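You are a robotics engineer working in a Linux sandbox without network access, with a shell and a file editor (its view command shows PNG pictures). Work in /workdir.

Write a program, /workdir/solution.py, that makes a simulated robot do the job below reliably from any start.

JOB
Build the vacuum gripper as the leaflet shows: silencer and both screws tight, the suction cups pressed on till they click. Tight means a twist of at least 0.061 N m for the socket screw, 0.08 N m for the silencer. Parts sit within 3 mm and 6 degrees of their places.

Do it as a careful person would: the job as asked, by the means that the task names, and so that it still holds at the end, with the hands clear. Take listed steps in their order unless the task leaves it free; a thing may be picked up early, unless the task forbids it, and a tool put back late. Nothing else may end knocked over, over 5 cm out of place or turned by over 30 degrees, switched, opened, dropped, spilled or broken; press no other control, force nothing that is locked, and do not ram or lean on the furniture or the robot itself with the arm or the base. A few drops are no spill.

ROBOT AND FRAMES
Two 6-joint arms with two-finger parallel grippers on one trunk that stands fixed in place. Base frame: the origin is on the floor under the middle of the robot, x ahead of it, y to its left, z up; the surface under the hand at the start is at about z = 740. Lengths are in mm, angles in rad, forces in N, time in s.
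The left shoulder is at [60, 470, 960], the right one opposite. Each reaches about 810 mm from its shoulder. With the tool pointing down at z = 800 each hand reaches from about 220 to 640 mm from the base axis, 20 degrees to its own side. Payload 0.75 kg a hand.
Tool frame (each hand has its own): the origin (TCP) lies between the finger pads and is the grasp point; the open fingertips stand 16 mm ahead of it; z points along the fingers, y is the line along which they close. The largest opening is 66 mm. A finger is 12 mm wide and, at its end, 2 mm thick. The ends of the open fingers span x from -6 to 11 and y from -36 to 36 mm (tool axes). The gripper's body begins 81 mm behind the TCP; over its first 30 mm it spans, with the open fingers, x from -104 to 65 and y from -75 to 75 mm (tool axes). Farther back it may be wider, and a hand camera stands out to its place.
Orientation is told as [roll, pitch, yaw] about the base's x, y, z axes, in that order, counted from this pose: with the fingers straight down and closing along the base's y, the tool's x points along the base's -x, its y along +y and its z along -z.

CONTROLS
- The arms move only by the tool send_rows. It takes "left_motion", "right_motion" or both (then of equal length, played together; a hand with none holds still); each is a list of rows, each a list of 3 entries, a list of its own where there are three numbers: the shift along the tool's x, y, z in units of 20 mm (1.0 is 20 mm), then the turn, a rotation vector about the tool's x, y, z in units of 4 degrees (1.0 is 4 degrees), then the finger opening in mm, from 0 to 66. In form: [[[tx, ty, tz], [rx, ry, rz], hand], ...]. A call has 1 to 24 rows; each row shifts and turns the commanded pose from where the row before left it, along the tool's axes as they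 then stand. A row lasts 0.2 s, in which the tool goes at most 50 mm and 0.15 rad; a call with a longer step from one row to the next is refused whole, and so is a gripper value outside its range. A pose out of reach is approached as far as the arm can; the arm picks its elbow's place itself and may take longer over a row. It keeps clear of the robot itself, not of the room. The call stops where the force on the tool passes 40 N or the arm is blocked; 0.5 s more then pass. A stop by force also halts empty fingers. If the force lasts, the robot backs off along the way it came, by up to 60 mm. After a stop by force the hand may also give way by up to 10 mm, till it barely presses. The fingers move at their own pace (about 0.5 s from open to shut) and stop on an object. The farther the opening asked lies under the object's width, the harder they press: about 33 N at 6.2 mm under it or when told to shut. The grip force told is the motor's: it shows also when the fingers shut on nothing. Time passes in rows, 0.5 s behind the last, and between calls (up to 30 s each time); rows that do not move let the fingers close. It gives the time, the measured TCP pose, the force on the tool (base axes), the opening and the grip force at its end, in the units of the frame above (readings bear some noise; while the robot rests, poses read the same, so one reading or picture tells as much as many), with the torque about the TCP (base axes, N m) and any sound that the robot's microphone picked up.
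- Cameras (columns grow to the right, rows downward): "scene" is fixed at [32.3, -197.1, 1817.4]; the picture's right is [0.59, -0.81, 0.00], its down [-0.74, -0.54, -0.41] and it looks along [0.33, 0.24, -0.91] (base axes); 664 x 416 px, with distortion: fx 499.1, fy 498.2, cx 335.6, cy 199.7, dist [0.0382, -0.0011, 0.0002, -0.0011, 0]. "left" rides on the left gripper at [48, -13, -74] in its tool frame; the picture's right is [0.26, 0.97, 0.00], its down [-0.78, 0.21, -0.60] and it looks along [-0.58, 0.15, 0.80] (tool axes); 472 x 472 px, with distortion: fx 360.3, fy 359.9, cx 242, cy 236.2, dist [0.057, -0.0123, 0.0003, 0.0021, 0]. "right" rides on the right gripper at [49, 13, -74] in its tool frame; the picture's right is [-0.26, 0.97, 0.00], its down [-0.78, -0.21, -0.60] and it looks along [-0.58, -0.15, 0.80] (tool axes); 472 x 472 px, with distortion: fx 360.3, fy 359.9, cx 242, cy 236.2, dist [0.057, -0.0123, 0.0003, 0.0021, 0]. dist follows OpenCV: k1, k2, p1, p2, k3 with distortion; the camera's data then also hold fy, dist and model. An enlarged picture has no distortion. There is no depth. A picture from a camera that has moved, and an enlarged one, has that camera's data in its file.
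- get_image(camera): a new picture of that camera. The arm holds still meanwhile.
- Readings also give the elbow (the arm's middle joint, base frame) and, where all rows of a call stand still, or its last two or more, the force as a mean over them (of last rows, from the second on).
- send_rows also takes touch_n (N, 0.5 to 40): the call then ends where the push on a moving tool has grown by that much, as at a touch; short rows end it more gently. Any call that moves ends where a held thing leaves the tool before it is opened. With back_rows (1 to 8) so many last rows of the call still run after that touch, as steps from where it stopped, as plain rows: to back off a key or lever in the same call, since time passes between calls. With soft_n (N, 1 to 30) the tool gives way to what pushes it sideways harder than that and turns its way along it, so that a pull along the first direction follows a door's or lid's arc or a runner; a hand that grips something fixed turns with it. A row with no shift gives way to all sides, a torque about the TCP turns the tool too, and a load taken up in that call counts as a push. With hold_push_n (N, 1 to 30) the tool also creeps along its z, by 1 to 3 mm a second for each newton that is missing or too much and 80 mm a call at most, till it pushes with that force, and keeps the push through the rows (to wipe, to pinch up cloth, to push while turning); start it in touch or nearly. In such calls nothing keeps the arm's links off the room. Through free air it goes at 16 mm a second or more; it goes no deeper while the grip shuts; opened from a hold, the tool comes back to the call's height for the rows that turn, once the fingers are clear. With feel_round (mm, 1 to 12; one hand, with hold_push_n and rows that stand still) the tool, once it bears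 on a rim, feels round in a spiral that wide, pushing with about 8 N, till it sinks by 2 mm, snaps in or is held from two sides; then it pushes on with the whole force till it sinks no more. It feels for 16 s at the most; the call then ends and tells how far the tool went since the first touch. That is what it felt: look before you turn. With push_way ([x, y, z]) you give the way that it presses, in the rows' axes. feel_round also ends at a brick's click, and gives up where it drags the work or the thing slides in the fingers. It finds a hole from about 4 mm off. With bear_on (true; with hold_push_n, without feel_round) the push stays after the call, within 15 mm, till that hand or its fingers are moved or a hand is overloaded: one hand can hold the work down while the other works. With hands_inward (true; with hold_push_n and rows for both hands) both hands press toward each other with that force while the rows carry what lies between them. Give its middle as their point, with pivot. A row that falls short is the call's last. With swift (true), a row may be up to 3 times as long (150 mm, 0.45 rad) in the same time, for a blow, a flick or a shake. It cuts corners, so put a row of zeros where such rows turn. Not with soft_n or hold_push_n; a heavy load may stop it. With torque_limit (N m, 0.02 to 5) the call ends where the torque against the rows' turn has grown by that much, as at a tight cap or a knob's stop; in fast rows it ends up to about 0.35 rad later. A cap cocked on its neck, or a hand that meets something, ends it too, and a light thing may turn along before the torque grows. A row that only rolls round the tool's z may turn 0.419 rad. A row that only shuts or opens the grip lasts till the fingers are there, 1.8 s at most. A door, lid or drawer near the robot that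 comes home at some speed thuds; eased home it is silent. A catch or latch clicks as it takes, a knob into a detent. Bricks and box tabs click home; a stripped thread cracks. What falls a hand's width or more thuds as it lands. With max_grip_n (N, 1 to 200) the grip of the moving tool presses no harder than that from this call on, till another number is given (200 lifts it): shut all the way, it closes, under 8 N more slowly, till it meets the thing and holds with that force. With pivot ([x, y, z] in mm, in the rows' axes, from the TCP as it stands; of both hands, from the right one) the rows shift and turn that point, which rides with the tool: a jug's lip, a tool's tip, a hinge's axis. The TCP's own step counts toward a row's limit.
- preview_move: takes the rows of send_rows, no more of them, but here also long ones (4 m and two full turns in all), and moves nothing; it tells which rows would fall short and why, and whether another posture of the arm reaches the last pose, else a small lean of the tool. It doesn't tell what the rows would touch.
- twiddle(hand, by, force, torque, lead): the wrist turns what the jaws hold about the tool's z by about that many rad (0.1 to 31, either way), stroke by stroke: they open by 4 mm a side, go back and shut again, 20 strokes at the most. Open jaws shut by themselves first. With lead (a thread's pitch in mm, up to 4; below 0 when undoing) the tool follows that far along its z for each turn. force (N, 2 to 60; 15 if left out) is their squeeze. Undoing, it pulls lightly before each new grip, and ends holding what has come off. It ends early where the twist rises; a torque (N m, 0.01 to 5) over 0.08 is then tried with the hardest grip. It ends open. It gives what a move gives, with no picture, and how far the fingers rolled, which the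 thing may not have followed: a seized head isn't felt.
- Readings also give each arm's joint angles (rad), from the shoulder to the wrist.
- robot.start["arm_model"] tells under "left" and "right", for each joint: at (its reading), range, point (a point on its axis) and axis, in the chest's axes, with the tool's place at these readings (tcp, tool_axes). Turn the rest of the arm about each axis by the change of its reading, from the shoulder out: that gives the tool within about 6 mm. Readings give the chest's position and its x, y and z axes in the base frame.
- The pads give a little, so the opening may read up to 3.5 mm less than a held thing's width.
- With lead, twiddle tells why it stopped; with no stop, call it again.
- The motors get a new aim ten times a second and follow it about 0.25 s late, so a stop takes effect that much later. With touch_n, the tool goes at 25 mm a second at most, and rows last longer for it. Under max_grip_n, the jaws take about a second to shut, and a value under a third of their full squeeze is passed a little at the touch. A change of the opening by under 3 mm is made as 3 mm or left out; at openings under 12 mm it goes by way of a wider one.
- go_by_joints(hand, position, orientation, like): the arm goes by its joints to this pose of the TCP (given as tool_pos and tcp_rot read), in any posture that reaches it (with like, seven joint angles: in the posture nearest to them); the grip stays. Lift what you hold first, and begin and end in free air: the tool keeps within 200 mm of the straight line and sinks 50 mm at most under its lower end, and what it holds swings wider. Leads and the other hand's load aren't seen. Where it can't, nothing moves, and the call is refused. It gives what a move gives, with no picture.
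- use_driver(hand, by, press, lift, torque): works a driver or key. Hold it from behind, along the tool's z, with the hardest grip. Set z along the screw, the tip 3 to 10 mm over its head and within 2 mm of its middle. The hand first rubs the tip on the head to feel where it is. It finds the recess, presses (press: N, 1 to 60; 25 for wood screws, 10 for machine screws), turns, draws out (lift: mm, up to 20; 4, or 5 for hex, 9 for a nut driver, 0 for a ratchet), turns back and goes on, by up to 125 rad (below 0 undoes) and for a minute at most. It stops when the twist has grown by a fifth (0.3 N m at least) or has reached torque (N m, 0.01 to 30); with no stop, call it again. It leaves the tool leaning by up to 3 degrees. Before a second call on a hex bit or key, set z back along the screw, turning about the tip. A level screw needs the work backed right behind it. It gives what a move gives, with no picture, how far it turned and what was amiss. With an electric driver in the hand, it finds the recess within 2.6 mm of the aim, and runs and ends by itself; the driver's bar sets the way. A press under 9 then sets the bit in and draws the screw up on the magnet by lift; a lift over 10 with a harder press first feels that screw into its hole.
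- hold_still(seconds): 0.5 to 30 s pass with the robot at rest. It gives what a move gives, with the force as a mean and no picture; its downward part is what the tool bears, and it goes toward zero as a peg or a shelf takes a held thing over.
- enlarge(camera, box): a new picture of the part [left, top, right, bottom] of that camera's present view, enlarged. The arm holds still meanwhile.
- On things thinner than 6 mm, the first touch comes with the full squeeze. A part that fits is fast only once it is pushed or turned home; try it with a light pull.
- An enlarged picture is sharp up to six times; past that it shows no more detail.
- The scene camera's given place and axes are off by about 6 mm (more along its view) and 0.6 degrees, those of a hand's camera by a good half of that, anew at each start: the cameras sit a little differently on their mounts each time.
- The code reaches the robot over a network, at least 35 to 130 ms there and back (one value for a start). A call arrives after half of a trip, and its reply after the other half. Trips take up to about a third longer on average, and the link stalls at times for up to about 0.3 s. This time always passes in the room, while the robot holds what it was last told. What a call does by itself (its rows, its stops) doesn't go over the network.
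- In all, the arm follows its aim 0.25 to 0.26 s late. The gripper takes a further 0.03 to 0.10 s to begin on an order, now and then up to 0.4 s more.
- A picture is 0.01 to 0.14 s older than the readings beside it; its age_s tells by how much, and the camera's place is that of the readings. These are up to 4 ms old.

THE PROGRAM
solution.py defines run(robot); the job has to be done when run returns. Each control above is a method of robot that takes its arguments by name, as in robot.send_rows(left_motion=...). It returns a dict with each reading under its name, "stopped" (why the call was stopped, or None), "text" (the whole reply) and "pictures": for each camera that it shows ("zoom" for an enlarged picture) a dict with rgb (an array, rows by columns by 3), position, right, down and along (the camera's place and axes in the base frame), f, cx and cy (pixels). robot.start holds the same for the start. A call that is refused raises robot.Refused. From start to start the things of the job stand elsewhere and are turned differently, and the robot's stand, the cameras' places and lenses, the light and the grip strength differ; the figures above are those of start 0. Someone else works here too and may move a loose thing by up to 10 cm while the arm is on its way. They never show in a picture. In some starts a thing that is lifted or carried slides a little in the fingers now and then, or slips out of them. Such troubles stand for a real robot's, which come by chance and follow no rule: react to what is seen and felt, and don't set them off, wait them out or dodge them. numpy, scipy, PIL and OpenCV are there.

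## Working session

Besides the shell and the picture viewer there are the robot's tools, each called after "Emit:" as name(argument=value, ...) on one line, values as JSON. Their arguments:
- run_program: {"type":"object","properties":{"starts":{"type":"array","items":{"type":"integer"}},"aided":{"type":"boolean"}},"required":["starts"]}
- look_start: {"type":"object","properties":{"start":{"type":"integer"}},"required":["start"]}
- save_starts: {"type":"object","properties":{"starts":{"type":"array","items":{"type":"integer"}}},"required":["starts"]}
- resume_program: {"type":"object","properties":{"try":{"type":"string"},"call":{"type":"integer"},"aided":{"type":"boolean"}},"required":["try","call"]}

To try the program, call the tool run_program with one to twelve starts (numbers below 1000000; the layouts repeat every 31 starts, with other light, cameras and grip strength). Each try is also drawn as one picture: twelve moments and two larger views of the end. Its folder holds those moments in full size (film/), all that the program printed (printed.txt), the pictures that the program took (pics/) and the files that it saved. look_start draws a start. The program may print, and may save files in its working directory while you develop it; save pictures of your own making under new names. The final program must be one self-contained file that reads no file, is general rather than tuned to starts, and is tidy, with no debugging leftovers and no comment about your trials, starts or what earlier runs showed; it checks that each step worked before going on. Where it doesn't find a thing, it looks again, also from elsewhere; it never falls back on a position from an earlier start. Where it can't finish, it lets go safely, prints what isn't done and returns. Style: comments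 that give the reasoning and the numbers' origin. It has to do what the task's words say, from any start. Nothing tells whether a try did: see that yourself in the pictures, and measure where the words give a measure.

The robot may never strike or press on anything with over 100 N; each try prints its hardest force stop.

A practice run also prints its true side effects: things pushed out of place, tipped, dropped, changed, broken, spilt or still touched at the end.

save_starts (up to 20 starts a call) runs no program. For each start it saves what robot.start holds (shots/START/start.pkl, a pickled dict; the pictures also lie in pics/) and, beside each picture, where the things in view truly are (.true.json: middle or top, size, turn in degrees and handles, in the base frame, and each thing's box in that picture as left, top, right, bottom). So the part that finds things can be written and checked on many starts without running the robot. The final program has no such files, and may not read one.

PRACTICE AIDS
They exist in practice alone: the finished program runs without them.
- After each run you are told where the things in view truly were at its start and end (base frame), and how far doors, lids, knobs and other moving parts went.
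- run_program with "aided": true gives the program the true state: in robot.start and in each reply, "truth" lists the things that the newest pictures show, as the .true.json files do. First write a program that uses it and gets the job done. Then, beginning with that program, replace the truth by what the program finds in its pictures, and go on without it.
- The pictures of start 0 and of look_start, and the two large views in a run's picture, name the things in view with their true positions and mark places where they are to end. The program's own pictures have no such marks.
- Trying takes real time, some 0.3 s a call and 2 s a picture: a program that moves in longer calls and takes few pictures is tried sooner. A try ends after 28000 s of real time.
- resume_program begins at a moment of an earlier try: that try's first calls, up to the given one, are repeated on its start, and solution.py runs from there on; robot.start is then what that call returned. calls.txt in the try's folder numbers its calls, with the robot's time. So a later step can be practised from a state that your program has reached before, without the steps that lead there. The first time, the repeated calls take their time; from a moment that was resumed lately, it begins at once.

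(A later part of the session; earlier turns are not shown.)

```bash
cd /workdir; cat src/40_parts.py src/45_bench.py
```

```text
# ---------------------------------------------------------------------------------------------
# The things on the bench. Each has its origin in the middle of its underside, and z up; for a
# part that is the end that goes in first.
# ---------------------------------------------------------------------------------------------


def box(x, y, half_x, half_y, bottom, top):
    """A solid: its middle, its half sizes, and the radius that is added to it in plan."""
    return x, y, (bottom + top) / 2, half_x, half_y, (top - bottom) / 2, 0.0


def cylinder(x, y, radius, bottom, top):
    return *box(x, y, 0, 0, bottom, top)[:6], radius


class Kind:
    """A kind of thing: its colour, and the solids that the hands must keep clear of."""

    def __init__(self, name, colour, solids):
        self.name, self.colour, self.solids = name, colour, np.array(solids, float)
        self.height = (self.solids[:, 2] + self.solids[:, 5]).max()

    def hulls(self):
        """Sets of points whose convex hulls make up the thing."""
        corners = np.array(list(itertools.product((1, -1), repeat=3)))
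        return [(solid[:3] + corners[:, None] * solid[3:6]
                 + round_edge((0, 0, 0), solid[6], 12)[:, 0]).reshape(-1, 3) for solid in self.solids]


class Turned(Kind):
    """A kind of round part.

    profile lists (height, radius) of what has the part's colour; rests, the tilts in degrees at
    which it can lie; mix, the shares of red, green and blue in which it outshines its background.
    """

    def __init__(self, name, colour, solids, profile, rests, mix=None, ceiling=255):
        super().__init__(name, colour, solids)
        self.profile, self.rests = np.array(profile, float), np.radians(rests)
        self.mix, self.ceiling = np.array(mix, np.float32), ceiling
        self.rings = np.array([round_edge((0, 0, z), r, 16)[:, 0] for z, r in self.profile])

    def hulls(self):
        return np.concatenate([self.rings[:-1], self.rings[1:]], 1)

    def resting(self, tilt, yaw, middle, floor):
        """The part's pose on a level floor, with its middle above the given one."""
        turn = about_z(yaw) @ about_y(tilt)
        place = middle[:2] - turn[:2, 2] * self.height / 2
        return frame(turn, (*place, floor - min(0, *self.profile @ (np.cos(tilt), -np.sin(tilt)))))

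    def plane(self, view):
        return np.minimum(np.tensordot(self.mix, view.colours(), 1), self.ceiling)

    def radius_at(self, z):
        return np.interp(z, *self.profile.T, left=-1, right=-1)

    def outline(self, in_camera):
        """The silhouette: those rims and flanks that the camera's rays only graze."""
        eye = np.linalg.inv(in_camera)[:3, 3]
        closed = np.r_[self.profile[:1] * (1, 0), self.profile, self.profile[-1:] * (1, 0)]
        sides = unit(np.diff(closed, axis=0))
        edges = []
        for (z, r), (rise, widening) in zip(self.profile, sides[:-1] + sides[1:]):
            rim = round_edge((0, 0, z), r, int(5 * r) + 12)
            rim[:, 2] = rim[:, 2] * rise - UP * widening
            edges.append(rim)
        for (z0, r0), (z1, r1) in zip(self.profile, self.profile[1:]):
            grazing = (r0 - (r1 - r0) / max(z1 - z0, 1e-6) * (z0 - eye[2])) / max(length(eye[:2]), 1e-6)
            if z1 - z0 > 2 and abs(grazing) < 1:
                for side in (1, -1):
                    out = about_z(bearing(eye) + side * np.arccos(grazing))[:, 0]
                    edges.append(straight_edge(out * r0 + UP * z0, out * r1 + UP * z1, out,
                                               int((z1 - z0) * length(unit(eye)[:2])) + 1))
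        edges = np.concatenate(edges)
        steps = np.linspace(-1, 1, 60)
        on_rays = edges[:, :1] + unit(edges[:, :1] - eye) * (45 * steps * abs(steps))[:, None]
        depth = self.radius_at(on_rays[..., 2]) - np.linalg.norm(on_rays[..., :2], axis=2)
        return edges[depth.max(1) < 0.03]


class Steel(Turned):
    """A shiny part has no colour of its own; it only differs from its background."""

    def plane(self, view):
        red, green, blue = view.colours()
        return 0.6 * green + 1j * (2 * red - green - blue)


class Plate(Kind):
    """A kind of flat thing, known by the edges of its top."""

    def __init__(self, name, colour, solids, edges, plane):
        super().__init__(name, colour, solids)
        self.edges, self.plane = edges, plane

    def outline(self, _):
        return self.edges


def keeper_edges(z=8):
    """The keeper is H-shaped: two crossbars, joined by a spine along x."""
    edges = []
    for s in (1, -1):
        edges += [straight_edge((s * 65, -47, z), (s * 65, 47, z), (s, 0, 0), 30),
                  straight_edge((-39, s * 15, z), (39, s * 15, z), (0, s, 0), 26),
                  round_edge((s * 24, 0, z), 2.9, 14, hole=True)]
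        for t in (1, -1):
            edges += [straight_edge((s * 39, t * 47, z), (s * 65, t * 47, z), (0, t, 0), 9),
                      straight_edge((s * 39, t * 15, z), (s * 39, t * 47, z), (-s, 0, 0), 10),
                      round_edge((s * 52, t * 34, z), 6.75, 24, hole=True)]
    return np.concatenate(edges)


STEM = Turned("stem", "brass", [cylinder(0, 0, 6.25, 0, 52), cylinder(0, 0, 9.5, 16, 18.6)],
              [(0, 4.8), (1, 5.85), (16, 5.85), (16.01, 9.5), (18.6, 9.5), (18.61, 6.25),
               (42.7, 6.25), (44, 5), (44.01, 3.5), (50.7, 3.5), (52, 2.3)],
              rests=(0, 98), mix=(0.5, 0, -1), ceiling=5)
CUP = Turned("suction cup", "red", [cylinder(0, 0, 8.5, 0, 10), cylinder(0, 0, 15.5, 10, 28)],
             [(0, 8.5), (9, 8.5), (12.5, 14.45), (13.6, 14.45), (17, 10), (19.5, 14.45),
              (20.6, 14.45), (23.5, 10), (28, 16)], rests=(0, 87, 180), mix=(1, -1, 0))
SILENCER = Turned("silencer", "white", [cylinder(0, 0, 4, 0, 6), cylinder(0, 0, 9.7, 6, 41)],
                  [(12.4, 9.5), (39, 9.5), (41, 7.5)], rests=(0, 90, 180), mix=(1, -0.7, 0))
SCREW = Steel("screw", "grey", [cylinder(0, 0, 2.5, 0, 33), cylinder(0, 0, 4.25, 33, 38)],
              [(0, 2), (0.5, 2.45), (33, 2.45), (33.01, 4.25), (38, 4.25)],
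              rests=(87, 180))
KEEPER = Plate("keeper", "grey",
               [box(0, 0, 39, 15, 0, 8), box(52, 0, 13, 47, 0, 8), box(-52, 0, 13, 47, 0, 8)],
               keeper_edges(), lambda view: view.colours()[0])
KEEPER_REST = Kind("keeper rest", None, [box(0, 0, 57, 22, 0, 12)])
# The plate, the flange that it stands on, the ejector and its hose fitting.
BODY = Plate("body", "blue", [box(0, 0, *BODY_HALF, -27, 0), cylinder(0, 0, 48, -62, -27),
                              box(100, 0, 28, 14, -32, -10), box(90, -23, 6, 10, -27, -15)],
             BODY_EDGES, blueness)
BOARDS = [Kind("peg board", "wood", [box(0, 0, 60, 60, 0, 8)]),
          Kind("stem board", "wood", [box(0, 0, 100, 30, 0, 22)]),
          Kind("silencer block", "wood", [box(0, 0, 22, 22, 0, 14)])]
SCREW_BLOCK = Kind("screw block", "grey", [box(0, 0, 65, 30, 0, 30)])
HOLDERS = BOARDS + [KEEPER_REST, SCREW_BLOCK]
SCREWS_IN_BLOCK = [frame(place=(x, 0, 4)) for x in (-45, -12)]
DRIVER_IN_BLOCK = frame(place=(39, 0, 4))
DRIVER = Kind("hex driver", "orange", [cylinder(0, 0, 3, 26, 58), cylinder(0, 0, 17, 58, 126)])
# The leaflet's origin is in the middle of its lower edge, z runs up the sheet, x goes behind it.
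LEAFLET = Kind("leaflet", "white", [box(20, 0, 20, 212, 0, 300)])
LEAFLET_LEAN = np.radians(27)


class Thing:
    def __init__(self, kind, pose):
        self.kind, self.pose = kind, pose

    @property
    def middle(self):
        return apply(self.pose, UP * self.kind.height / 2)

    @property
    def points(self):
        return apply(self.pose, np.concatenate(self.kind.hulls())[::5])

    def silhouette(self, view):
        to_camera = inverse(view.camera) @ self.pose
        hulls = [apply(to_camera, hull) for hull in self.kind.hulls()]
        return view.filled([view.pixels(hull) for hull in hulls if hull[:, 2].max() > 20])

    def outline(self, in_camera, covers):
        """The edges that a camera sees past some other things."""
        edges = self.kind.outline(in_camera)
        points, eye = apply(self.pose, edges[:, 0]), apply(self.pose, inverse(in_camera)[:3, 3])
        steps = np.arange(1, 130, 3.0)
        rays = points[:, None] + unit(eye - points)[:, None] * steps[:, None]
        doubt = np.minimum(0.15 * steps - 0.5, 2)  # what only touches the thing hides nothing
        seen = np.ones(len(edges), bool)
        for cover in covers:
            if cover.distances(rays[::5, ::5]).min(initial=99) < 25:
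                seen &= (cover.distances(rays) > doubt).all(1)
        return edges[seen]

    def distances(self, points):
        """How far each point lies outside the thing."""
        solids = self.kind.solids
        beyond = abs(apply(inverse(self.pose), points)[..., None, :] - solids[:, :3]) - solids[:, 3:6]
        x, y, z = np.moveaxis(beyond, -1, 0)
        return outside(outside(x, y) - solids[:, 6], z).min(-1)


def outside(a, b):
    """The distance from a corner, given how far a point lies beyond each of its two faces."""
    return np.hypot(np.maximum(a, 0), np.maximum(b, 0)) + np.minimum(np.maximum(a, b), 0)


def fit_part(kind, views, placed, spread, reaches, covers=()):
    """The fit of a part that lies still while it is pictured, and its pose, which is placed(x).

    covers are things that may stand in front of it.
    """
    part = Thing(kind, placed(np.zeros(len(spread))))
    seen = [(view, kind.plane(view), grown(view.fingers, 3), inverse(view.camera)) for view in views]

    def sights(x):
        pose = placed(x)
        return [(view, plane, hidden, to_camera @ pose) for view, plane, hidden, to_camera in seen]

    fit = Fit(sights, lambda pose: part.outline(pose, covers), spread, reaches)
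    return fit, placed(fit.x)


def fit_resting(part, views, reaches, spread=(5, 5, 0.1), covers=()):
    """Correct the place and yaw of a part that rests on something level, and return the fit."""
    start, middle = shifted(part.pose, -part.middle), part.middle
    has_yaw = part.kind is KEEPER or abs(part.pose[2, 2]) < 0.9
    fit, part.pose = fit_part(part.kind, views, lambda x: frame(about_z(x[3]), middle + x[:3]) @ start,
                              (*spread, 0.2 if has_yaw else 1e-6), reaches, covers)
    return fit


# ---------------------------------------------------------------------------------------------
# What lies where
# ---------------------------------------------------------------------------------------------


class Seating:
    """How a kind of part goes on the body.

    mouths are where its foot first meets the seats, in the body's axes. It is let go at one depth
    below that and then lies at another; forces are the pushes to try in turn where it sticks.
    """

    def __init__(self, mouths, release, lies, forces):
        self.mouths, self.release, self.lies, self.forces = np.array(mouths), release, lies, forces


SEATINGS = {  # in the leaflet's order
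    SILENCER: Seating([PORT], 3.5, 3.5, [3, 6]),
    STEM: Seating(STEM_HOLES, 16, 16, [3, 8, 14]),
    KEEPER: Seating([36 * UP], 33, 33, [3, 8]),  # over the stems' tips, down on the bosses
    SCREW: Seating(SCREW_HOLES + 8 * UP, 22, 28, [2, 5]),
    CUP: Seating(STEM_HOLES + 36 * UP, 8, 8, [3, 10, 17, 23, 28]),
}
CELL = 2.0  # the plan of the bench has cells of this size
PLAN = np.stack(np.meshgrid(np.arange(150, 860, CELL), np.arange(-700, 700, CELL), indexing="ij"), -1)


def plan_of(views, colour, z):
    """For each cell, from -1 to 1, how well the pictures agree on that colour at that height."""
    points = np.dstack([PLAN, np.full(PLAN.shape[:2], z)]).astype(np.float32)
    votes, weights = np.zeros(PLAN.shape[:2]), np.full(PLAN.shape[:2], 1e-3)
    for view in views:
        in_camera = apply(inverse(view.camera), points)
        pixels = view.pixels(in_camera).astype(np.float32)
        # Something tall in front tells nothing of what lies behind it, and near pictures count more.
        telling = ~(view.fingers | view.masks["blue"] | view.masks["orange"])
        vote = cv2.remap(np.float32(telling * (2 * view.masks[colour] - 1)), pixels, None, cv2.INTER_NEAREST)
        weight = abs(vote) * (in_camera[..., 2] > 50) * (300**2 / (in_camera**2).sum(-1)) ** 2
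        votes, weights = votes + vote * weight, weights + weight
    return np.float32(votes / weights)


def footprint(solids, yaw, grow=0.0):
    """A mask, in cells of the plan, of some boxes turned by yaw."""
    half = int((np.linalg.norm(abs(solids[:, :2]) + solids[:, 3:5], axis=1).max() + 16) / CELL)
    cells = CELL * np.moveaxis(np.mgrid[-half:half + 1, -half:half + 1], 0, -1) @ about_z(yaw)[:2, :2]
    beyond = (abs(cells[..., None, :] - solids[:, :2]) - solids[:, 3:5]).max(-1).min(-1)
    return np.float32(np.clip(0.5 + (grow - beyond) / CELL, 0, 1))


def find_shape(solids, within, around, yaws, z):
    """Where one plan best fills a shape while another surrounds it: a score up to 1, and the pose."""
    def best_at(yaw):
        shape = footprint(solids, yaw)
        rim = footprint(solids, yaw, 10) - shape
        score = (cv2.filter2D(within, -1, shape / shape.sum(), borderType=cv2.BORDER_CONSTANT)
                 + cv2.filter2D(around, -1, rim / rim.sum(), borderType=cv2.BORDER_CONSTANT)) / 2
        return score.max(), yaw, score.argmax()

    rough = max(map(best_at, yaws))[1]
    score, yaw, cell = max(map(best_at, rough + (yaws[1] - yaws[0]) * np.linspace(-0.6, 0.6, 9)))
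    return score, frame(about_z(yaw), (*PLAN.reshape(-1, 2)[cell], z))


def likeness(part, views):
    """How well a part's silhouette covers a patch of its colour, from 0 to 1.

    Bare ground in its place counts against it; any other colour may be something in front of it.
    """
    hits = total = 0.0
    for view in views:
        shape, colour = part.silhouette(view), view.masks[part.kind.colour]
        if (shape & ~view.fingers).any():
            ground = view.masks["mat"] | view.masks["wood"]
            beside = grown(shape, np.sqrt(shape.sum()) / 5) & ~shape
            hit, bare, stray = (mask.sum() / shape.sum() for mask in
                                (shape & colour, shape & ground, beside & colour))
            hits, total = hits + hit, total + hit + bare + stray + 0.2 * (1 - hit - bare)
    return hits / max(total, 1e-6)


def is_gone(thing, views):
    """Whether bare mat now shows where a round part was."""
    if isinstance(thing.kind, Turned):
        for view in views:
            shape = thing.silhouette(view)
            if (shape & view.masks["mat"]).sum() > 0.6 * shape.sum() > 60:
                return True
    return False


class Bench:
    def __init__(self, body):
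        self.body = Thing(BODY, body)
        self.fitted = []    # the parts on the body
        self.others = []    # loose parts, their holders and the leaflet
        self.mat = None     # the plan of where the bare mat was seen
        self.border = None  # a polygon just inside the mat's edge
        self.screws_in_block = {0, 1}
        self.waiting = []   # a screw that stands in the body only until it is taken up anew
        self.doubted = []   # places where a close look did not show the part that was expected

    @property
    def things(self):
        return [self.body] + self.fitted + self.others

    def besides(self, part):
        """Everything but the part at that place."""
        return [thing for thing in self.things
                if thing.kind is not part.kind or length(thing.middle - part.middle) > 5]

    def loose(self, kind):
        return [thing for thing in self.others if thing.kind is kind]

    def missing(self, kind):
        return len(SEATINGS[kind].mouths) - sum(thing.kind is kind for thing in self.things)

    def free_seats(self, kind):
        """The parts of that kind that the body still lacks, as they are to lie."""
        seating = SEATINGS[kind]
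        seats = [Thing(kind, self.body.pose @ frame(place=mouth - seating.lies * UP))
                 for mouth in seating.mouths]
        taken = [part.middle for part in self.fitted if part.kind is kind]
        return [seat for seat in seats if all(length(seat.middle - place) > 20 for place in taken)]

    def hole_in_block(self, part):
        return {i for block in self.loose(SCREW_BLOCK) for i, hole in enumerate(SCREWS_IN_BLOCK)
                if length((block.pose @ hole - part.pose)[:3, 3]) < 15}

    def picked_up(self, part):
        self.others.remove(part)
        self.waiting = [thing for thing in self.waiting if thing is not part]
        self.screws_in_block -= self.hole_in_block(part)

    def put_down(self, part):
        self.others.append(part)
        self.waiting += [part] * bool(self.body.distances(part.pose[:3, 3]) < 0)
        self.screws_in_block |= self.hole_in_block(part)

    def floor_at(self, place):
        """The height of whatever a part at this place could stand on."""
        heights = np.arange(TABLE + 0.25, TABLE + 35, 0.5)
        column = np.c_[np.tile(place[:2], (len(heights), 1)), heights]
        holders = [thing for thing in self.others if thing.kind in HOLDERS]
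        inside = np.any([thing.distances(column) < 0 for thing in holders] + [heights < 0], 0)
        return heights[inside].max(initial=TABLE - 0.25) + 0.25

    def map_out(self, views):
        """Find everything but the fitted parts afresh, in pictures that cover the bench."""
        self.others, self.mat = list(self.waiting), plan_of(views, "mat", TABLE)
        bare = cv2.erode(np.uint8(self.mat > 0.5), np.ones((15, 15), np.uint8)) > 0
        self.border = cv2.convexHull(np.float32(PLAN[bare]))

        # The leaflet's lower edge is a long strip of paper, with the mat in front and at its ends.
        paper = plan_of(views, "white", TABLE)
        paper[PLAN[..., 0] < self.body.pose[0, 3]] = -1
        score, pose = find_shape(np.array([box(12, 0, 12, 210, 0, 0)]), paper, self.mat,
                                 np.linspace(-0.45, 0.45, 19), TABLE)
        log('leaflet', score)  #DEV
        if score > 0.15:
            self.others.append(Thing(LEAFLET, pose @ frame(about_y(LEAFLET_LEAN))))

        for kind in BOARDS:
            self.find_flat(kind, views, [TABLE])
        if block := self.find_flat(SCREW_BLOCK, views, [TABLE]):
            # The driver's handle tells which end of the block is which.
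            ends = [block.pose @ frame(about_z(yaw)) for yaw in (0, np.pi)]
            block.pose = max(ends, key=lambda end: likeness(Thing(DRIVER, end @ DRIVER_IN_BLOCK), views))
            self.others.append(Thing(DRIVER, block.pose @ DRIVER_IN_BLOCK))
            self.others += [Thing(SCREW, block.pose @ SCREWS_IN_BLOCK[i]) for i in self.screws_in_block]
        if self.missing(KEEPER):
            keeper = self.find_flat(KEEPER, views, [TABLE + KEEPER_REST.height, TABLE])
            if keeper and keeper.pose[2, 3] > TABLE:
                self.others.append(Thing(KEEPER_REST, raised(keeper.pose, -KEEPER_REST.height)))
        self.take_stock(views)

    def find_flat(self, kind, views, floors):
        """Find a flat-topped thing by its plan, among those cells that nothing else has taken."""
        level = np.dstack([PLAN, np.full(PLAN.shape[:2], TABLE + 4)])
        taken = np.any([thing.distances(level) < 0 for thing in self.things], 0)
        finds = []
        for floor in floors:
            plan = plan_of(views, kind.colour, floor + kind.height)
            plan[taken] = -1
            finds.append(find_shape(kind.solids, plan, -plan, np.arange(0, np.pi, np.pi / 24), floor))
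        score, pose = max(finds, key=first)
        log(kind.name, score)  #DEV
        if score < 0.55:
            return None
        self.others.append(Thing(kind, pose))
        return self.others[-1]

    def take_stock(self, views):
        """Forget round parts that are gone and find new ones; tell whether anything has changed."""
        before = list(self.others)
        self.others = [thing for thing in before if not is_gone(thing, views)]
        for kind in (CUP, STEM, SILENCER, SCREW):
            finds = []
            for _, view, pixel in self.patches(kind, views) if self.missing(kind) > 0 else []:
                sure = [part for score, part in finds if score > 0.8]
                if len(sure) >= self.missing(kind):
                    break
                if not any(view.at(grown(part.silhouette(view), 3), pixel) for part in sure):
                    finds.append(self.recognise(kind, views, view, pixel))
                    log('  candidate', kind.name, finds[-1][1].middle, finds[-1][1].pose[2, 2], finds[-1][0])  #DEV
            for score, part in sorted(finds, key=lambda find: -find[0]):
                is_apart = all(thing.distances(part.middle) > 3 for thing in self.things
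                               if thing.kind not in HOLDERS)
                if score > 0.6 and is_apart and self.missing(kind) > 0:
                    self.others.append(part)
        return self.others != before

    def patches(self, kind, views):
        """The middles of patches of a part's colour and size that no known thing accounts for."""
        found = []
        side_area = 2 * (2 * kind.solids[:, 5] * kind.solids[:, 6]).sum()
        for view in views:
            mask = view.masks[kind.colour].copy()
            for thing in self.things:
                if thing.kind is kind or thing.kind in (LEAFLET, KEEPER, SCREW_BLOCK, DRIVER):
                    mask &= ~grown(thing.silhouette(view), 4)
            mask = cv2.morphologyEx(np.uint8(mask), cv2.MORPH_OPEN, np.ones((3, 3), np.uint8))
            _, _, stats, middles = cv2.connectedComponentsWithStats(mask)
            for size, pixel in zip(stats[1:, cv2.CC_STAT_AREA], middles[1:]):
                place = view.on_level(pixel, TABLE + 15)
                distance = length(place - view.camera[:3, 3])
                on_mat = cv2.pointPolygonTest(self.border, (place[0], place[1]), True) > -35
                if on_mat and distance < 600 and 0.2 < size * (distance / view.f) ** 2 / side_area < 2.5:
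                    found.append((distance, view, pixel))
        return sorted(found, key=first)

    def recognise(self, kind, views, view, pixel):
        """Try each way in which a part can rest at a pixel of one view: the best score and part."""
        place = view.on_level(pixel, TABLE + 15)
        views = [other for other in views if other.shows(other.project(place))]
        views = sorted(views, key=lambda other: length(other.camera[:3, 3] - place))[:4] or [view]
        finds = []
        for tilt in kind.rests:
            parts = []
            for yaw in np.arange(0, 2 * np.pi, np.pi / 8) if np.sin(tilt) > 0.5 else [0]:
                part = Thing(kind, kind.resting(tilt, yaw, place, TABLE))
                for _ in range(2):
                    middle = view.on_level(pixel, part.middle[2])
                    part.pose = kind.resting(tilt, yaw, middle, self.floor_at(middle))
                parts.append(part)
            for part in sorted(parts, key=lambda part: -likeness(part, [view]))[:3]:
                fit = fit_resting(part, views, (8, 5, 3, 1.5))
                finds.append((likeness(part, views) * min(0.6 + fit.share, 1), part))
        return max(finds, key=first)
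```

```bash
cd /workdir; cat src/50_survey.py src/60_plan.py
```

```text
# ---------------------------------------------------------------------------------------------
# Looking over the bench
# ---------------------------------------------------------------------------------------------

# Radius from the shoulder, angle toward the bench's middle, and the tool's tilt. The upper half of
# each picture is free of the fingers; these halves cover the bench from 170 to 830 mm out.
SURVEY = ((390, 1.15, 0.0), (410, 0.65, 0.0), (520, 0.8, 0.2), (520, 0.25, 0.2), (400, 0.05, 0.0),
          (260, -0.05, -0.3), (260, 0.55, -0.3), (280, 1.1, -0.3))
HIGH = 1050.0  # a TCP height at which the fingers pass over everything, the leaflet included


def polar_pose(hand, radius, inward, tilt, z=HIGH):
    heading = -SIDE[hand] * inward
    place = shoulder(hand) + about_z(heading) @ (radius, 0, 0)
    return frame(tool_turn(heading, tilt), (place[0], place[1], z))


def parked(hand):
    return polar_pose(hand, 300, 0.1, 0.0)


def facing(arm, eye, target):
    """The tool pose that has its camera at eye, and the target above the fingers in the picture."""
    sight = arm.mount[:3, :3] @ unit((0, -0.3, 1))  # in the tool's axes
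    way = unit(target - eye)
    tilt = np.arccos(min(-way[2] / np.hypot(sight[0], sight[2]), 1)) - np.arctan2(-sight[0], sight[2])
    turn = tool_turn(bearing(way) - bearing(tool_turn(0, tilt) @ sight), tilt)
    return frame(turn, eye - turn @ arm.mount[:3, 3])


def calibration_poses(arm, body):
    """Poses that show the body from unlike postures, so that the joints' offsets come apart."""
    target, base = body[:3, 3], shoulder(arm.hand)
    away = (target - base)[:2]
    for around, short, z in ((0.42, 170, 1000), (0.12, 290, 985), (-0.36, 170, 1000),
                             (-0.2, 100, 1080), (0.1, 110, 1010)):
        radius = np.clip(length(away) - short, 230, 470)
        eye = base + about_z(bearing(away) + SIDE[arm.hand] * around) @ (radius, 0, 0)
        yield facing(arm, np.array([max(eye[0], 190), eye[1], z]), target)


def survey(arm, aside=0.0):
    views = []
    for radius, inward, tilt in SURVEY:
        arm.swing([polar_pose(arm.hand, radius, inward + aside, tilt)])
        views.append(arm.look())
    return views


def balance_on_table(arm, views):
    """Take out the camera's colour cast: the green mat, which fills the pictures, is the reference."""
    upper = np.concatenate([view.raw[:140:4, ::4].reshape(-1, 3) for view in views]) + 1.0
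    ratios = np.log(upper / upper[:, 1:2])
    greenish = ratios[ratios[:, 0] + ratios[:, 2] < -0.2]
    arm.white_balance = (np.array([0.76, 1.0, 0.84]) / np.exp(np.median(greenish, 0))).astype(np.float32)


def calibrate(arms, views):
    """Calibrate both arms on the body, and return its pose. The new pictures join the views."""
    found = [(view, *seen) for view in views if (seen := spot_body(view))]
    if not found:
        raise Trouble("the blue body is nowhere to be seen")
    view, _, in_camera = max(found, key=lambda item: item[1].count / length(item[2][:3, 3]))
    yaw = bearing((view.camera @ in_camera)[:3, 0])
    middle = view.on_level(view.pixels(in_camera[:3, 3]), BODY_TOP)
    calibration = Calibration(arms, frame(about_z(yaw), middle))
    for sighting in found:
        calibration.add(*sighting)
    for arm in arms:
        tips = fingertips_in_camera([view for view in views if view.arm is arm])
        if tips is not None:
            calibration.fingertips[arm] = tips
    calibration.solve()
    for arm in arms:
        for pose in calibration_poses(arm, calibration.body):
            arm.swing([pose])
            known = any(sighting[0] is arm for sighting in calibration.sightings)
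            view = arm.look(calibration.body[:3, 3], 125 if known else 170)
            if seen := spot_body(view):
                calibration.add(view, *seen)
                if not known:
                    calibration.solve()
            log('cal view', seen and (seen[0].count, seen[0].share))  #DEV
            views.append(view)
        arm.swing([parked(arm.hand)], rest=0)
    calibration.solve()
    return calibration.body


def toward_ejector(body, views):
    """The body's top looks the same after half a turn, but at one end the ejector hides the mat."""
    def mat_in_its_place(pose):
        spots = apply(pose, lattice((85, 125), (-10, 10), (-10, -10), 5))
        return sum(view.at(view.masks["mat"], pixels[view.shows(pixels)]).sum()
                   for view in views for pixels in [view.project(spots)])

    log('mat at ends', [mat_in_its_place(p) for p in (body, body @ frame(about_z(np.pi)))])  #DEV
    return min(body, body @ frame(about_z(np.pi)), key=mat_in_its_place)


# ---------------------------------------------------------------------------------------------
# Choosing an arm and a grasp. The body stands at the edge of both arms' reach, so the hand often
# has to lean; some parts must be set down on the way and taken up anew.
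# ---------------------------------------------------------------------------------------------

PAD_X = sum(TIP_X) / 2  # the middle of the fingers
STAND_OFF = 45.0        # how far the hand stands back from a part, and how far it lifts one
FULL_STRETCH = 593.0    # beyond this the elbow is too straight for fine moves
RELAY_COST = 4.0
# The robot's platform and shoulders, with the margin that the robot itself keeps from them.
TRUNK = Kind("trunk", None, [box(0, 0, 186, 700, 0, 833)]
             + [cylinder(*shoulder(hand)[:2], radius, 0, top) for hand in SIDE
                for radius, top in ((108, 900), (90, 1000))])


def lattice(xs, ys, zs, spacing=18):
    axes = [np.linspace(low, high, int((high - low) / spacing) + 2) for low, high in (xs, ys, zs)]
    return list(itertools.product(*axes))


@functools.lru_cache(None)
def hand_points(opening):
    """Points all over the hand, in the tool's axes: fingers, rail, both cameras, wrist."""
    points = (lattice((-30, 18), (-75, 75), (-95, -78)) + lattice((47, 64), (-21, 21), (-91, -75))
              + lattice((-105, -55), (-24, 24), (-140, -98), 30)
              + lattice((-25, 25), (-25, 25), (-225, -115), 30))
    for up in (0, 4, 9, 15, 21, 27, 33, 39, 45, 51, 57, 63, 69, 85):
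        spread = 0.4 * min(up, 69)
        xs = np.linspace(TIP_X[0] - spread, TIP_X[1] + spread, int(spread / 5) + 2)
        points += [(x, side * (opening / 2 + y), TIP - up) for x in xs for side in (1, -1)
                   for y in (SPLAY * min(up, 69), min(1 + 0.42 * up, 26))]
    return np.array(points)


def backed(tool, by=STAND_OFF):
    """The hand comes and goes halfway between along its fingers and straight down."""
    return shifted(tool, by * unit(UP - tool[:3, 2]))


class Grasp:
    """A way to hold a part: a spot of it lies between the fingers, depth behind their tips.

    The hand tilts about its closing line and leans across it. Open, it leaves room mm in all.
    """

    def __init__(self, spot, heading, tilt, width, depth=0.0, aside=0.0, room=16, cost=0.0, lean=0.0):
        turn = tool_turn(heading, tilt) @ turn_by((lean, 0, 0))
        pad = (PAD_X + aside * np.sin(2 * tilt), 0, TIP - depth)
        slope = abs(turn[2, 1])  # of the closing line; the higher finger has to get a grip, too
        self.tool = frame(turn, spot - UP * slope * width / 2 - turn @ pad)  # in the part's axes
        self.width, self.cost = width, cost
        self.opening = round((width + room) / np.sqrt(1 - slope**2))

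    def is_firm(self, arm):
        """Whether the opening is that of the part; pads and rubber give a little."""
        return 0.6 * self.width < arm.opening < self.width + 3


TILTS = np.radians(np.arange(-144, 145, 8))


def round_grasps(kind, height, width, **options):
    """Grasps of a round part at each tilt at which no collar of it is in the way."""
    pad = [(x, width / 2 + SPLAY * depth, TIP - depth) for depth in np.arange(-1, 40, 1.5)
           for x in np.linspace(TIP_X[0] - FLARE * depth - 1, TIP_X[1] + FLARE * depth + 1, 20)]
    grasps = [Grasp(UP * height, 0, tilt, width, **options) for tilt in TILTS]
    return [grasp for grasp in grasps if Thing(kind, inverse(grasp.tool)).distances(pad).min() > -0.7]


def pinches(height, width):
    """Grasps of a standing part by its very top, with barely open fingers."""
    return [Grasp(UP * height, 0, tilt, width, depth=2.5, aside=3, room=7, cost=5 * abs(lean), lean=lean)
            for lean in (0, 0.15, -0.15, 0.3, -0.3, 0.45, -0.45) for tilt in np.linspace(-1.2, 1.2, 41)]


def keeper_grasps():
    """By the spine, or less firmly by a crossbar; the fingertips stay above its underside."""
    grasps = []
    for tilt in TILTS[abs(TILTS) < 1.3]:
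        z = 1.5 + 5 * abs(np.sin(tilt))
        grasps += [Grasp((12 * np.sin(tilt), 0, z), 0, tilt, 30)]
        grasps += [Grasp((x, -24 * np.sign(tilt + 0.01), z), np.pi / 2, tilt, 26, cost=2.0)
                   for x in (52, -52)]
    return [grasp for grasp in grasps if Thing(KEEPER, inverse(grasp.tool)).distances(
        hand_points(grasp.opening)).min() > 2]


# Leaning fingers reach a part that lies low on the mat with their lower corners only.
LOW = dict(depth=4, aside=-2)
GRASPS = {
    SILENCER: round_grasps(SILENCER, 28, 19, depth=8) + round_grasps(SILENCER, 28, 19, cost=2, **LOW),
    STEM: (round_grasps(STEM, 31, 12.5, depth=8) + round_grasps(STEM, 31, 12.5, cost=2, **LOW)
           + round_grasps(STEM, 38, 12.5, cost=4, **LOW) + round_grasps(STEM, 7, 11.7, cost=5, **LOW)),
    KEEPER: keeper_grasps(),
    SCREW: (round_grasps(SCREW, 35.5, 8.5, depth=4.5)
            + round_grasps(SCREW, 35.5, 8.5, depth=1.7, aside=-2, cost=5)),
    CUP: round_grasps(CUP, 17, 30, depth=9) + round_grasps(CUP, 19, 30, cost=4, **LOW),
}
# These are too weak for fitting a part, but get it out from close behind the body.
PINCHES = {SILENCER: pinches(37, 19), STEM: pinches(40, 12.5), CUP: pinches(27, 31)}


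def posture_cost(hand, tool, limit=FULL_STRETCH):
    """Grows as the arm nears its full stretch or its wrist gets straight; endless out of reach."""
    reach = stretch(hand, tool)
    if not 170 < reach < limit:
        return np.inf
    q = backward(hand, tool)
    if (q < JOINT_LOW).any() or (q > JOINT_HIGH).any():
        return np.inf
    strains = np.maximum([(reach - 545) / 35, (reach - 583) / 6, (0.65 - q[4]) / 0.25], 0)
    return strains @ strains + 0.2 * q[3]**2 + 0.04 * q[5]**2


def gaps(arm, tool, points, things):
    """The least distance of some points, in the tool's axes, from the table and from each thing."""
    # Far from the fingertips the hand's place is less sure.
    doubt = 0.03 * np.maximum(np.linalg.norm(points, axis=1) - 30, 0)
    points = apply(tool, points)
    # The robot keeps clear of itself by its readings, which are off.
    as_read = tool @ inverse(forward(arm.hand, backward(arm.hand, tool) - arm.offsets))
    things = things + [Thing(TRUNK, as_read), Thing(TRUNK, frame(place=(-15, 0, -15)))]
    near = [thing for thing in things if thing.distances(points[::17]).min() < 70]
    return np.array([(points[:, 2] - TABLE - doubt).min()]
                    + [(thing.distances(points) - doubt).min() for thing in near])


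def best_reach(arm, hold, opening, part, things, spins=32):
    """The cost and the tool's pose for the best turn, about a part's axis, of a hold on it."""
    spins = np.linspace(0, 2 * np.pi, 2 if part.kind is KEEPER else spins, endpoint=False)
    tools = [part.pose @ frame(about_z(spin)) @ hold for spin in spins]
    ways = [(posture_cost(arm.hand, tool) + 0.75 * np.arccos(min(-tool[2, 2], 1)) ** 2, tool)
            for tool in tools if abs(tool[2, 1]) < 0.15 + abs(hold[2, 1]) and tool[2, 2] < -0.25]
    best = np.inf, None
    for cost, tool in sorted(ways, key=first):
        if cost >= best[0]:
            break
        ends = backed(tool), raised(tool, STAND_OFF)
        if things[0].distances(apply(tool, hand_points(opening))).min() < 0:
            continue  # the body; this quick test spares most of the slow ones
        if any(np.isinf(posture_cost(arm.hand, end, FULL_STRETCH + 4)) for end in ends):
            continue
        steps = [share * (inverse(tool) @ end)[:3, 3] for end in ends for share in (0.4, 1)]
        swept = np.concatenate([hand_points(opening) + step for step in [0] + steps])
        best = min(best, (cost + crowding(gaps(arm, tool, swept, things)), tool), key=first)
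    return best


def crowding(clear):
    """A cost that grows as these gaps narrow."""
    if clear.min() < 0.3:
        return np.inf
    return (1.5 * np.maximum(1 - clear / 14, 0) ** 2 + np.maximum(1 - clear / 4, 0)).sum()


class Station:
    """A place that a part is taken from or brought to."""

    def __init__(self, part, things, spins=32):
        @functools.cache
        def reach(arm, grasp):
            return best_reach(arm, grasp.tool, grasp.opening, part, things, spins)

        self.part, self.reach = part, reach

    def hardship(self, arms, grasps=None):
        move = Move(arms, self, self, grasps)
        return (move.cost + move.grasp.cost) / 2 if move.grasp else np.inf


class Move:
    """The cheapest way to carry a part between two stations in one grasp."""

    def __init__(self, arms, source, goal, grasps=None):
        self.part, self.goal, self.cost, self.grasp = source.part, goal.part, np.inf, None
        for grasp, arm in itertools.product(grasps or GRASPS[self.part.kind], arms):
            cost = grasp.cost
            for station in (source, goal):
                cost += station.reach(arm, grasp)[0] if cost < self.cost else 0
            if cost < self.cost:
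                self.cost, self.arm, self.grasp = cost, arm, grasp
                self.pick, self.put = source.reach(arm, grasp)[1], goal.reach(arm, grasp)[1]

    def aim_at(self, bench, goals):
        """Choose anew among some goals, the first ones first, with the part as it now sits in the hand."""
        hold, least = inverse(self.arm.held.pose), np.inf
        for goal in goals:
            cost, put = best_reach(self.arm, hold, self.grasp.opening, goal, bench.besides(goal))
            if cost < least - 2:
                least, self.goal, self.put = cost, goal, put
        if np.isinf(least):
            raise Trouble(f"the {self.part.kind.name} sits askew in the fingers")


def free_places(bench, radius, count):
    """Places on the bare mat with room around them, the nearest to the body first."""
    room = CELL * ndimage.distance_transform_edt(np.pad(bench.mat > 0, 1))[1:-1:10, 1:-1:10]
    places = np.c_[PLAN[::10, ::10][room > radius], np.full((room > radius).sum(), TABLE + 4)]
    places = places[np.min([thing.distances(places) for thing in bench.things], 0) > radius + 12]
    chosen = []
    for place in sorted(places, key=lambda place: length(place[:2] - bench.body.pose[:2, 3] * (0.8, 0.5))):
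        if place[0] > 250 and len(chosen) < count and all(length(place - other) > 55 for other in chosen):
            chosen.append(place)
    return chosen


def standing_stops(bench, kind):
    """A part as it might be set down the right way up. A screw stands only in one of its holes."""
    if kind is SCREW:
        return [seat for seat in bench.free_seats(SCREW) if bench.besides(seat) == bench.things]
    if kind is KEEPER:
        poses = [frame(about_z(yaw), (*place[:2], TABLE))
                 for place in free_places(bench, 50, 10) for yaw in np.arange(0, np.pi, np.pi / 6)]
        way_down = np.concatenate([kind.edges[:, 0] + UP * z for z in range(0, 100, 20)])
        return [Thing(kind, pose) for pose in poses
                if all(thing.distances(apply(pose, way_down)).min() > 12 for thing in bench.things)]
    return [Thing(kind, kind.resting(0, 0, place, TABLE)) for place in free_places(bench, 30, 10)]


def lying_stops(bench, kind):
    """A round part as it might be laid on its side, to be taken up anew from another direction."""
    tilts = [] if kind is KEEPER else kind.rests[np.sin(kind.rests) > 0.5]
    return [Thing(kind, kind.resting(tilt, yaw, place, TABLE)) for tilt in tilts
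            for place in free_places(bench, 45, 6) for yaw in np.arange(0, 2 * np.pi, np.pi / 6)]


def hanging_stops(bench, arm):
    """A held part as it might be lowered just as it hangs, to fall over when it is let go."""
    points = np.r_[arm.held.points, hand_points(OPEN) + 2 * UP]
    stops = []
    for place in free_places(bench, 50, 10):
        turn = tool_turn(bearing(place - shoulder(arm.hand)), 0.3)
        tool = frame(turn, (*place[:2], TABLE - (points @ turn[2]).min()))
        stops.append(Thing(arm.held.kind, tool @ arm.held.pose))
    return stops


def best_way(arms, source, goal, stages, enough):
    """The whole cost and the first move of the best way with at most one stop from each stage."""
    move = Move(arms, source, goal)
    best = move.cost, move
    for stage, stops in reversed(list(enumerate(stages))):
        for stop in stops:
            if best[0] < enough + RELAY_COST * (len(stages) - stage):
                break
            move = Move(arms, source, stop)
            if move.cost + RELAY_COST < best[0]:
                rest, _ = best_way(arms, stop, goal, stages[stage + 1:], enough)
                best = min(best, (move.cost + RELAY_COST + rest, move), key=first)
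    return best


def freeing_move(arms, bench, kinds):
    """A move into the open for a part that the hand could hardly take once its turn has come."""
    built = []
    for kind in SEATINGS:
        built += bench.free_seats(kind)
        for part in bench.loose(kind) if kind in kinds and kind in PINCHES else []:
            things = bench.besides(part)
            if abs(part.pose[2, 2] - 1) > 0.1 or Station(part, things + built).hardship(arms) < 6.5:
                continue
            source = Station(part, things, spins=128)
            grasps = sorted(PINCHES[kind], key=lambda grasp: source.hardship(arms, [grasp]))[:4]
            stops = [Station(stop, things) for stop in standing_stops(bench, kind)]
            moves = [(Move(arms, source, stop, grasps), stop.hardship(arms)) for stop in stops]
            cost, move = min(((move.cost + later, move) for move, later in moves if later < 4),
                             key=first, default=(np.inf, None))
            log('freeing', kind.name, part.middle, cost, move and move.grasp and move.grasp.tool[2, 1])  #DEV
            if np.isfinite(cost):
                trace_move(move, cost, [])  #DEV
                return move
    return None


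def next_move(arms, bench, seats):
    """The move that brings a loose part to one of these free seats, or on its way there."""
    kind = seats[0].kind
    if not bench.loose(kind):
        raise Trouble(f"no {kind.name} is to be seen")
    # Once the stems stand in the body, they bar the way to what is behind it.
    if move := freeing_move(arms, bench, SEATINGS if len(bench.fitted) < 2 else [kind]):
        return move
    sources, goals = ([Station(part, bench.besides(part)) for part in parts]
                      for parts in (bench.loose(kind), seats))
    hardship = {station: station.hardship(arms) for station in sources + goals}
    costs = [[min(Move(arms, source, goal).cost, 20) for goal in goals] for source in sources]
    pairs = [(sources[i], goals[j]) for i, j in zip(*linear_sum_assignment(costs))]
    # The hardest seat comes first, while the fewest parts are in the way.
    for source, goal in sorted(pairs, key=lambda pair: -hardship[pair[1]]):
        least = hardship[source] + hardship[goal]
        if np.isinf(least):
            continue
        is_upright = source.part.pose[2, 2] > 0.9 and kind is not SCREW
        stages = [[Station(stop, bench.besides(source.part)) for stop in stops(bench, kind)]
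                  for stops in (lying_stops, standing_stops)[int(is_upright):]]
        cost, move = best_way(arms, source, goal, stages, least + 3)
        if np.isfinite(cost):
            trace_move(move, cost, seats)  #DEV
            return move
    raise Trouble(f"there is no way to bring a {kind.name} to its place")
```

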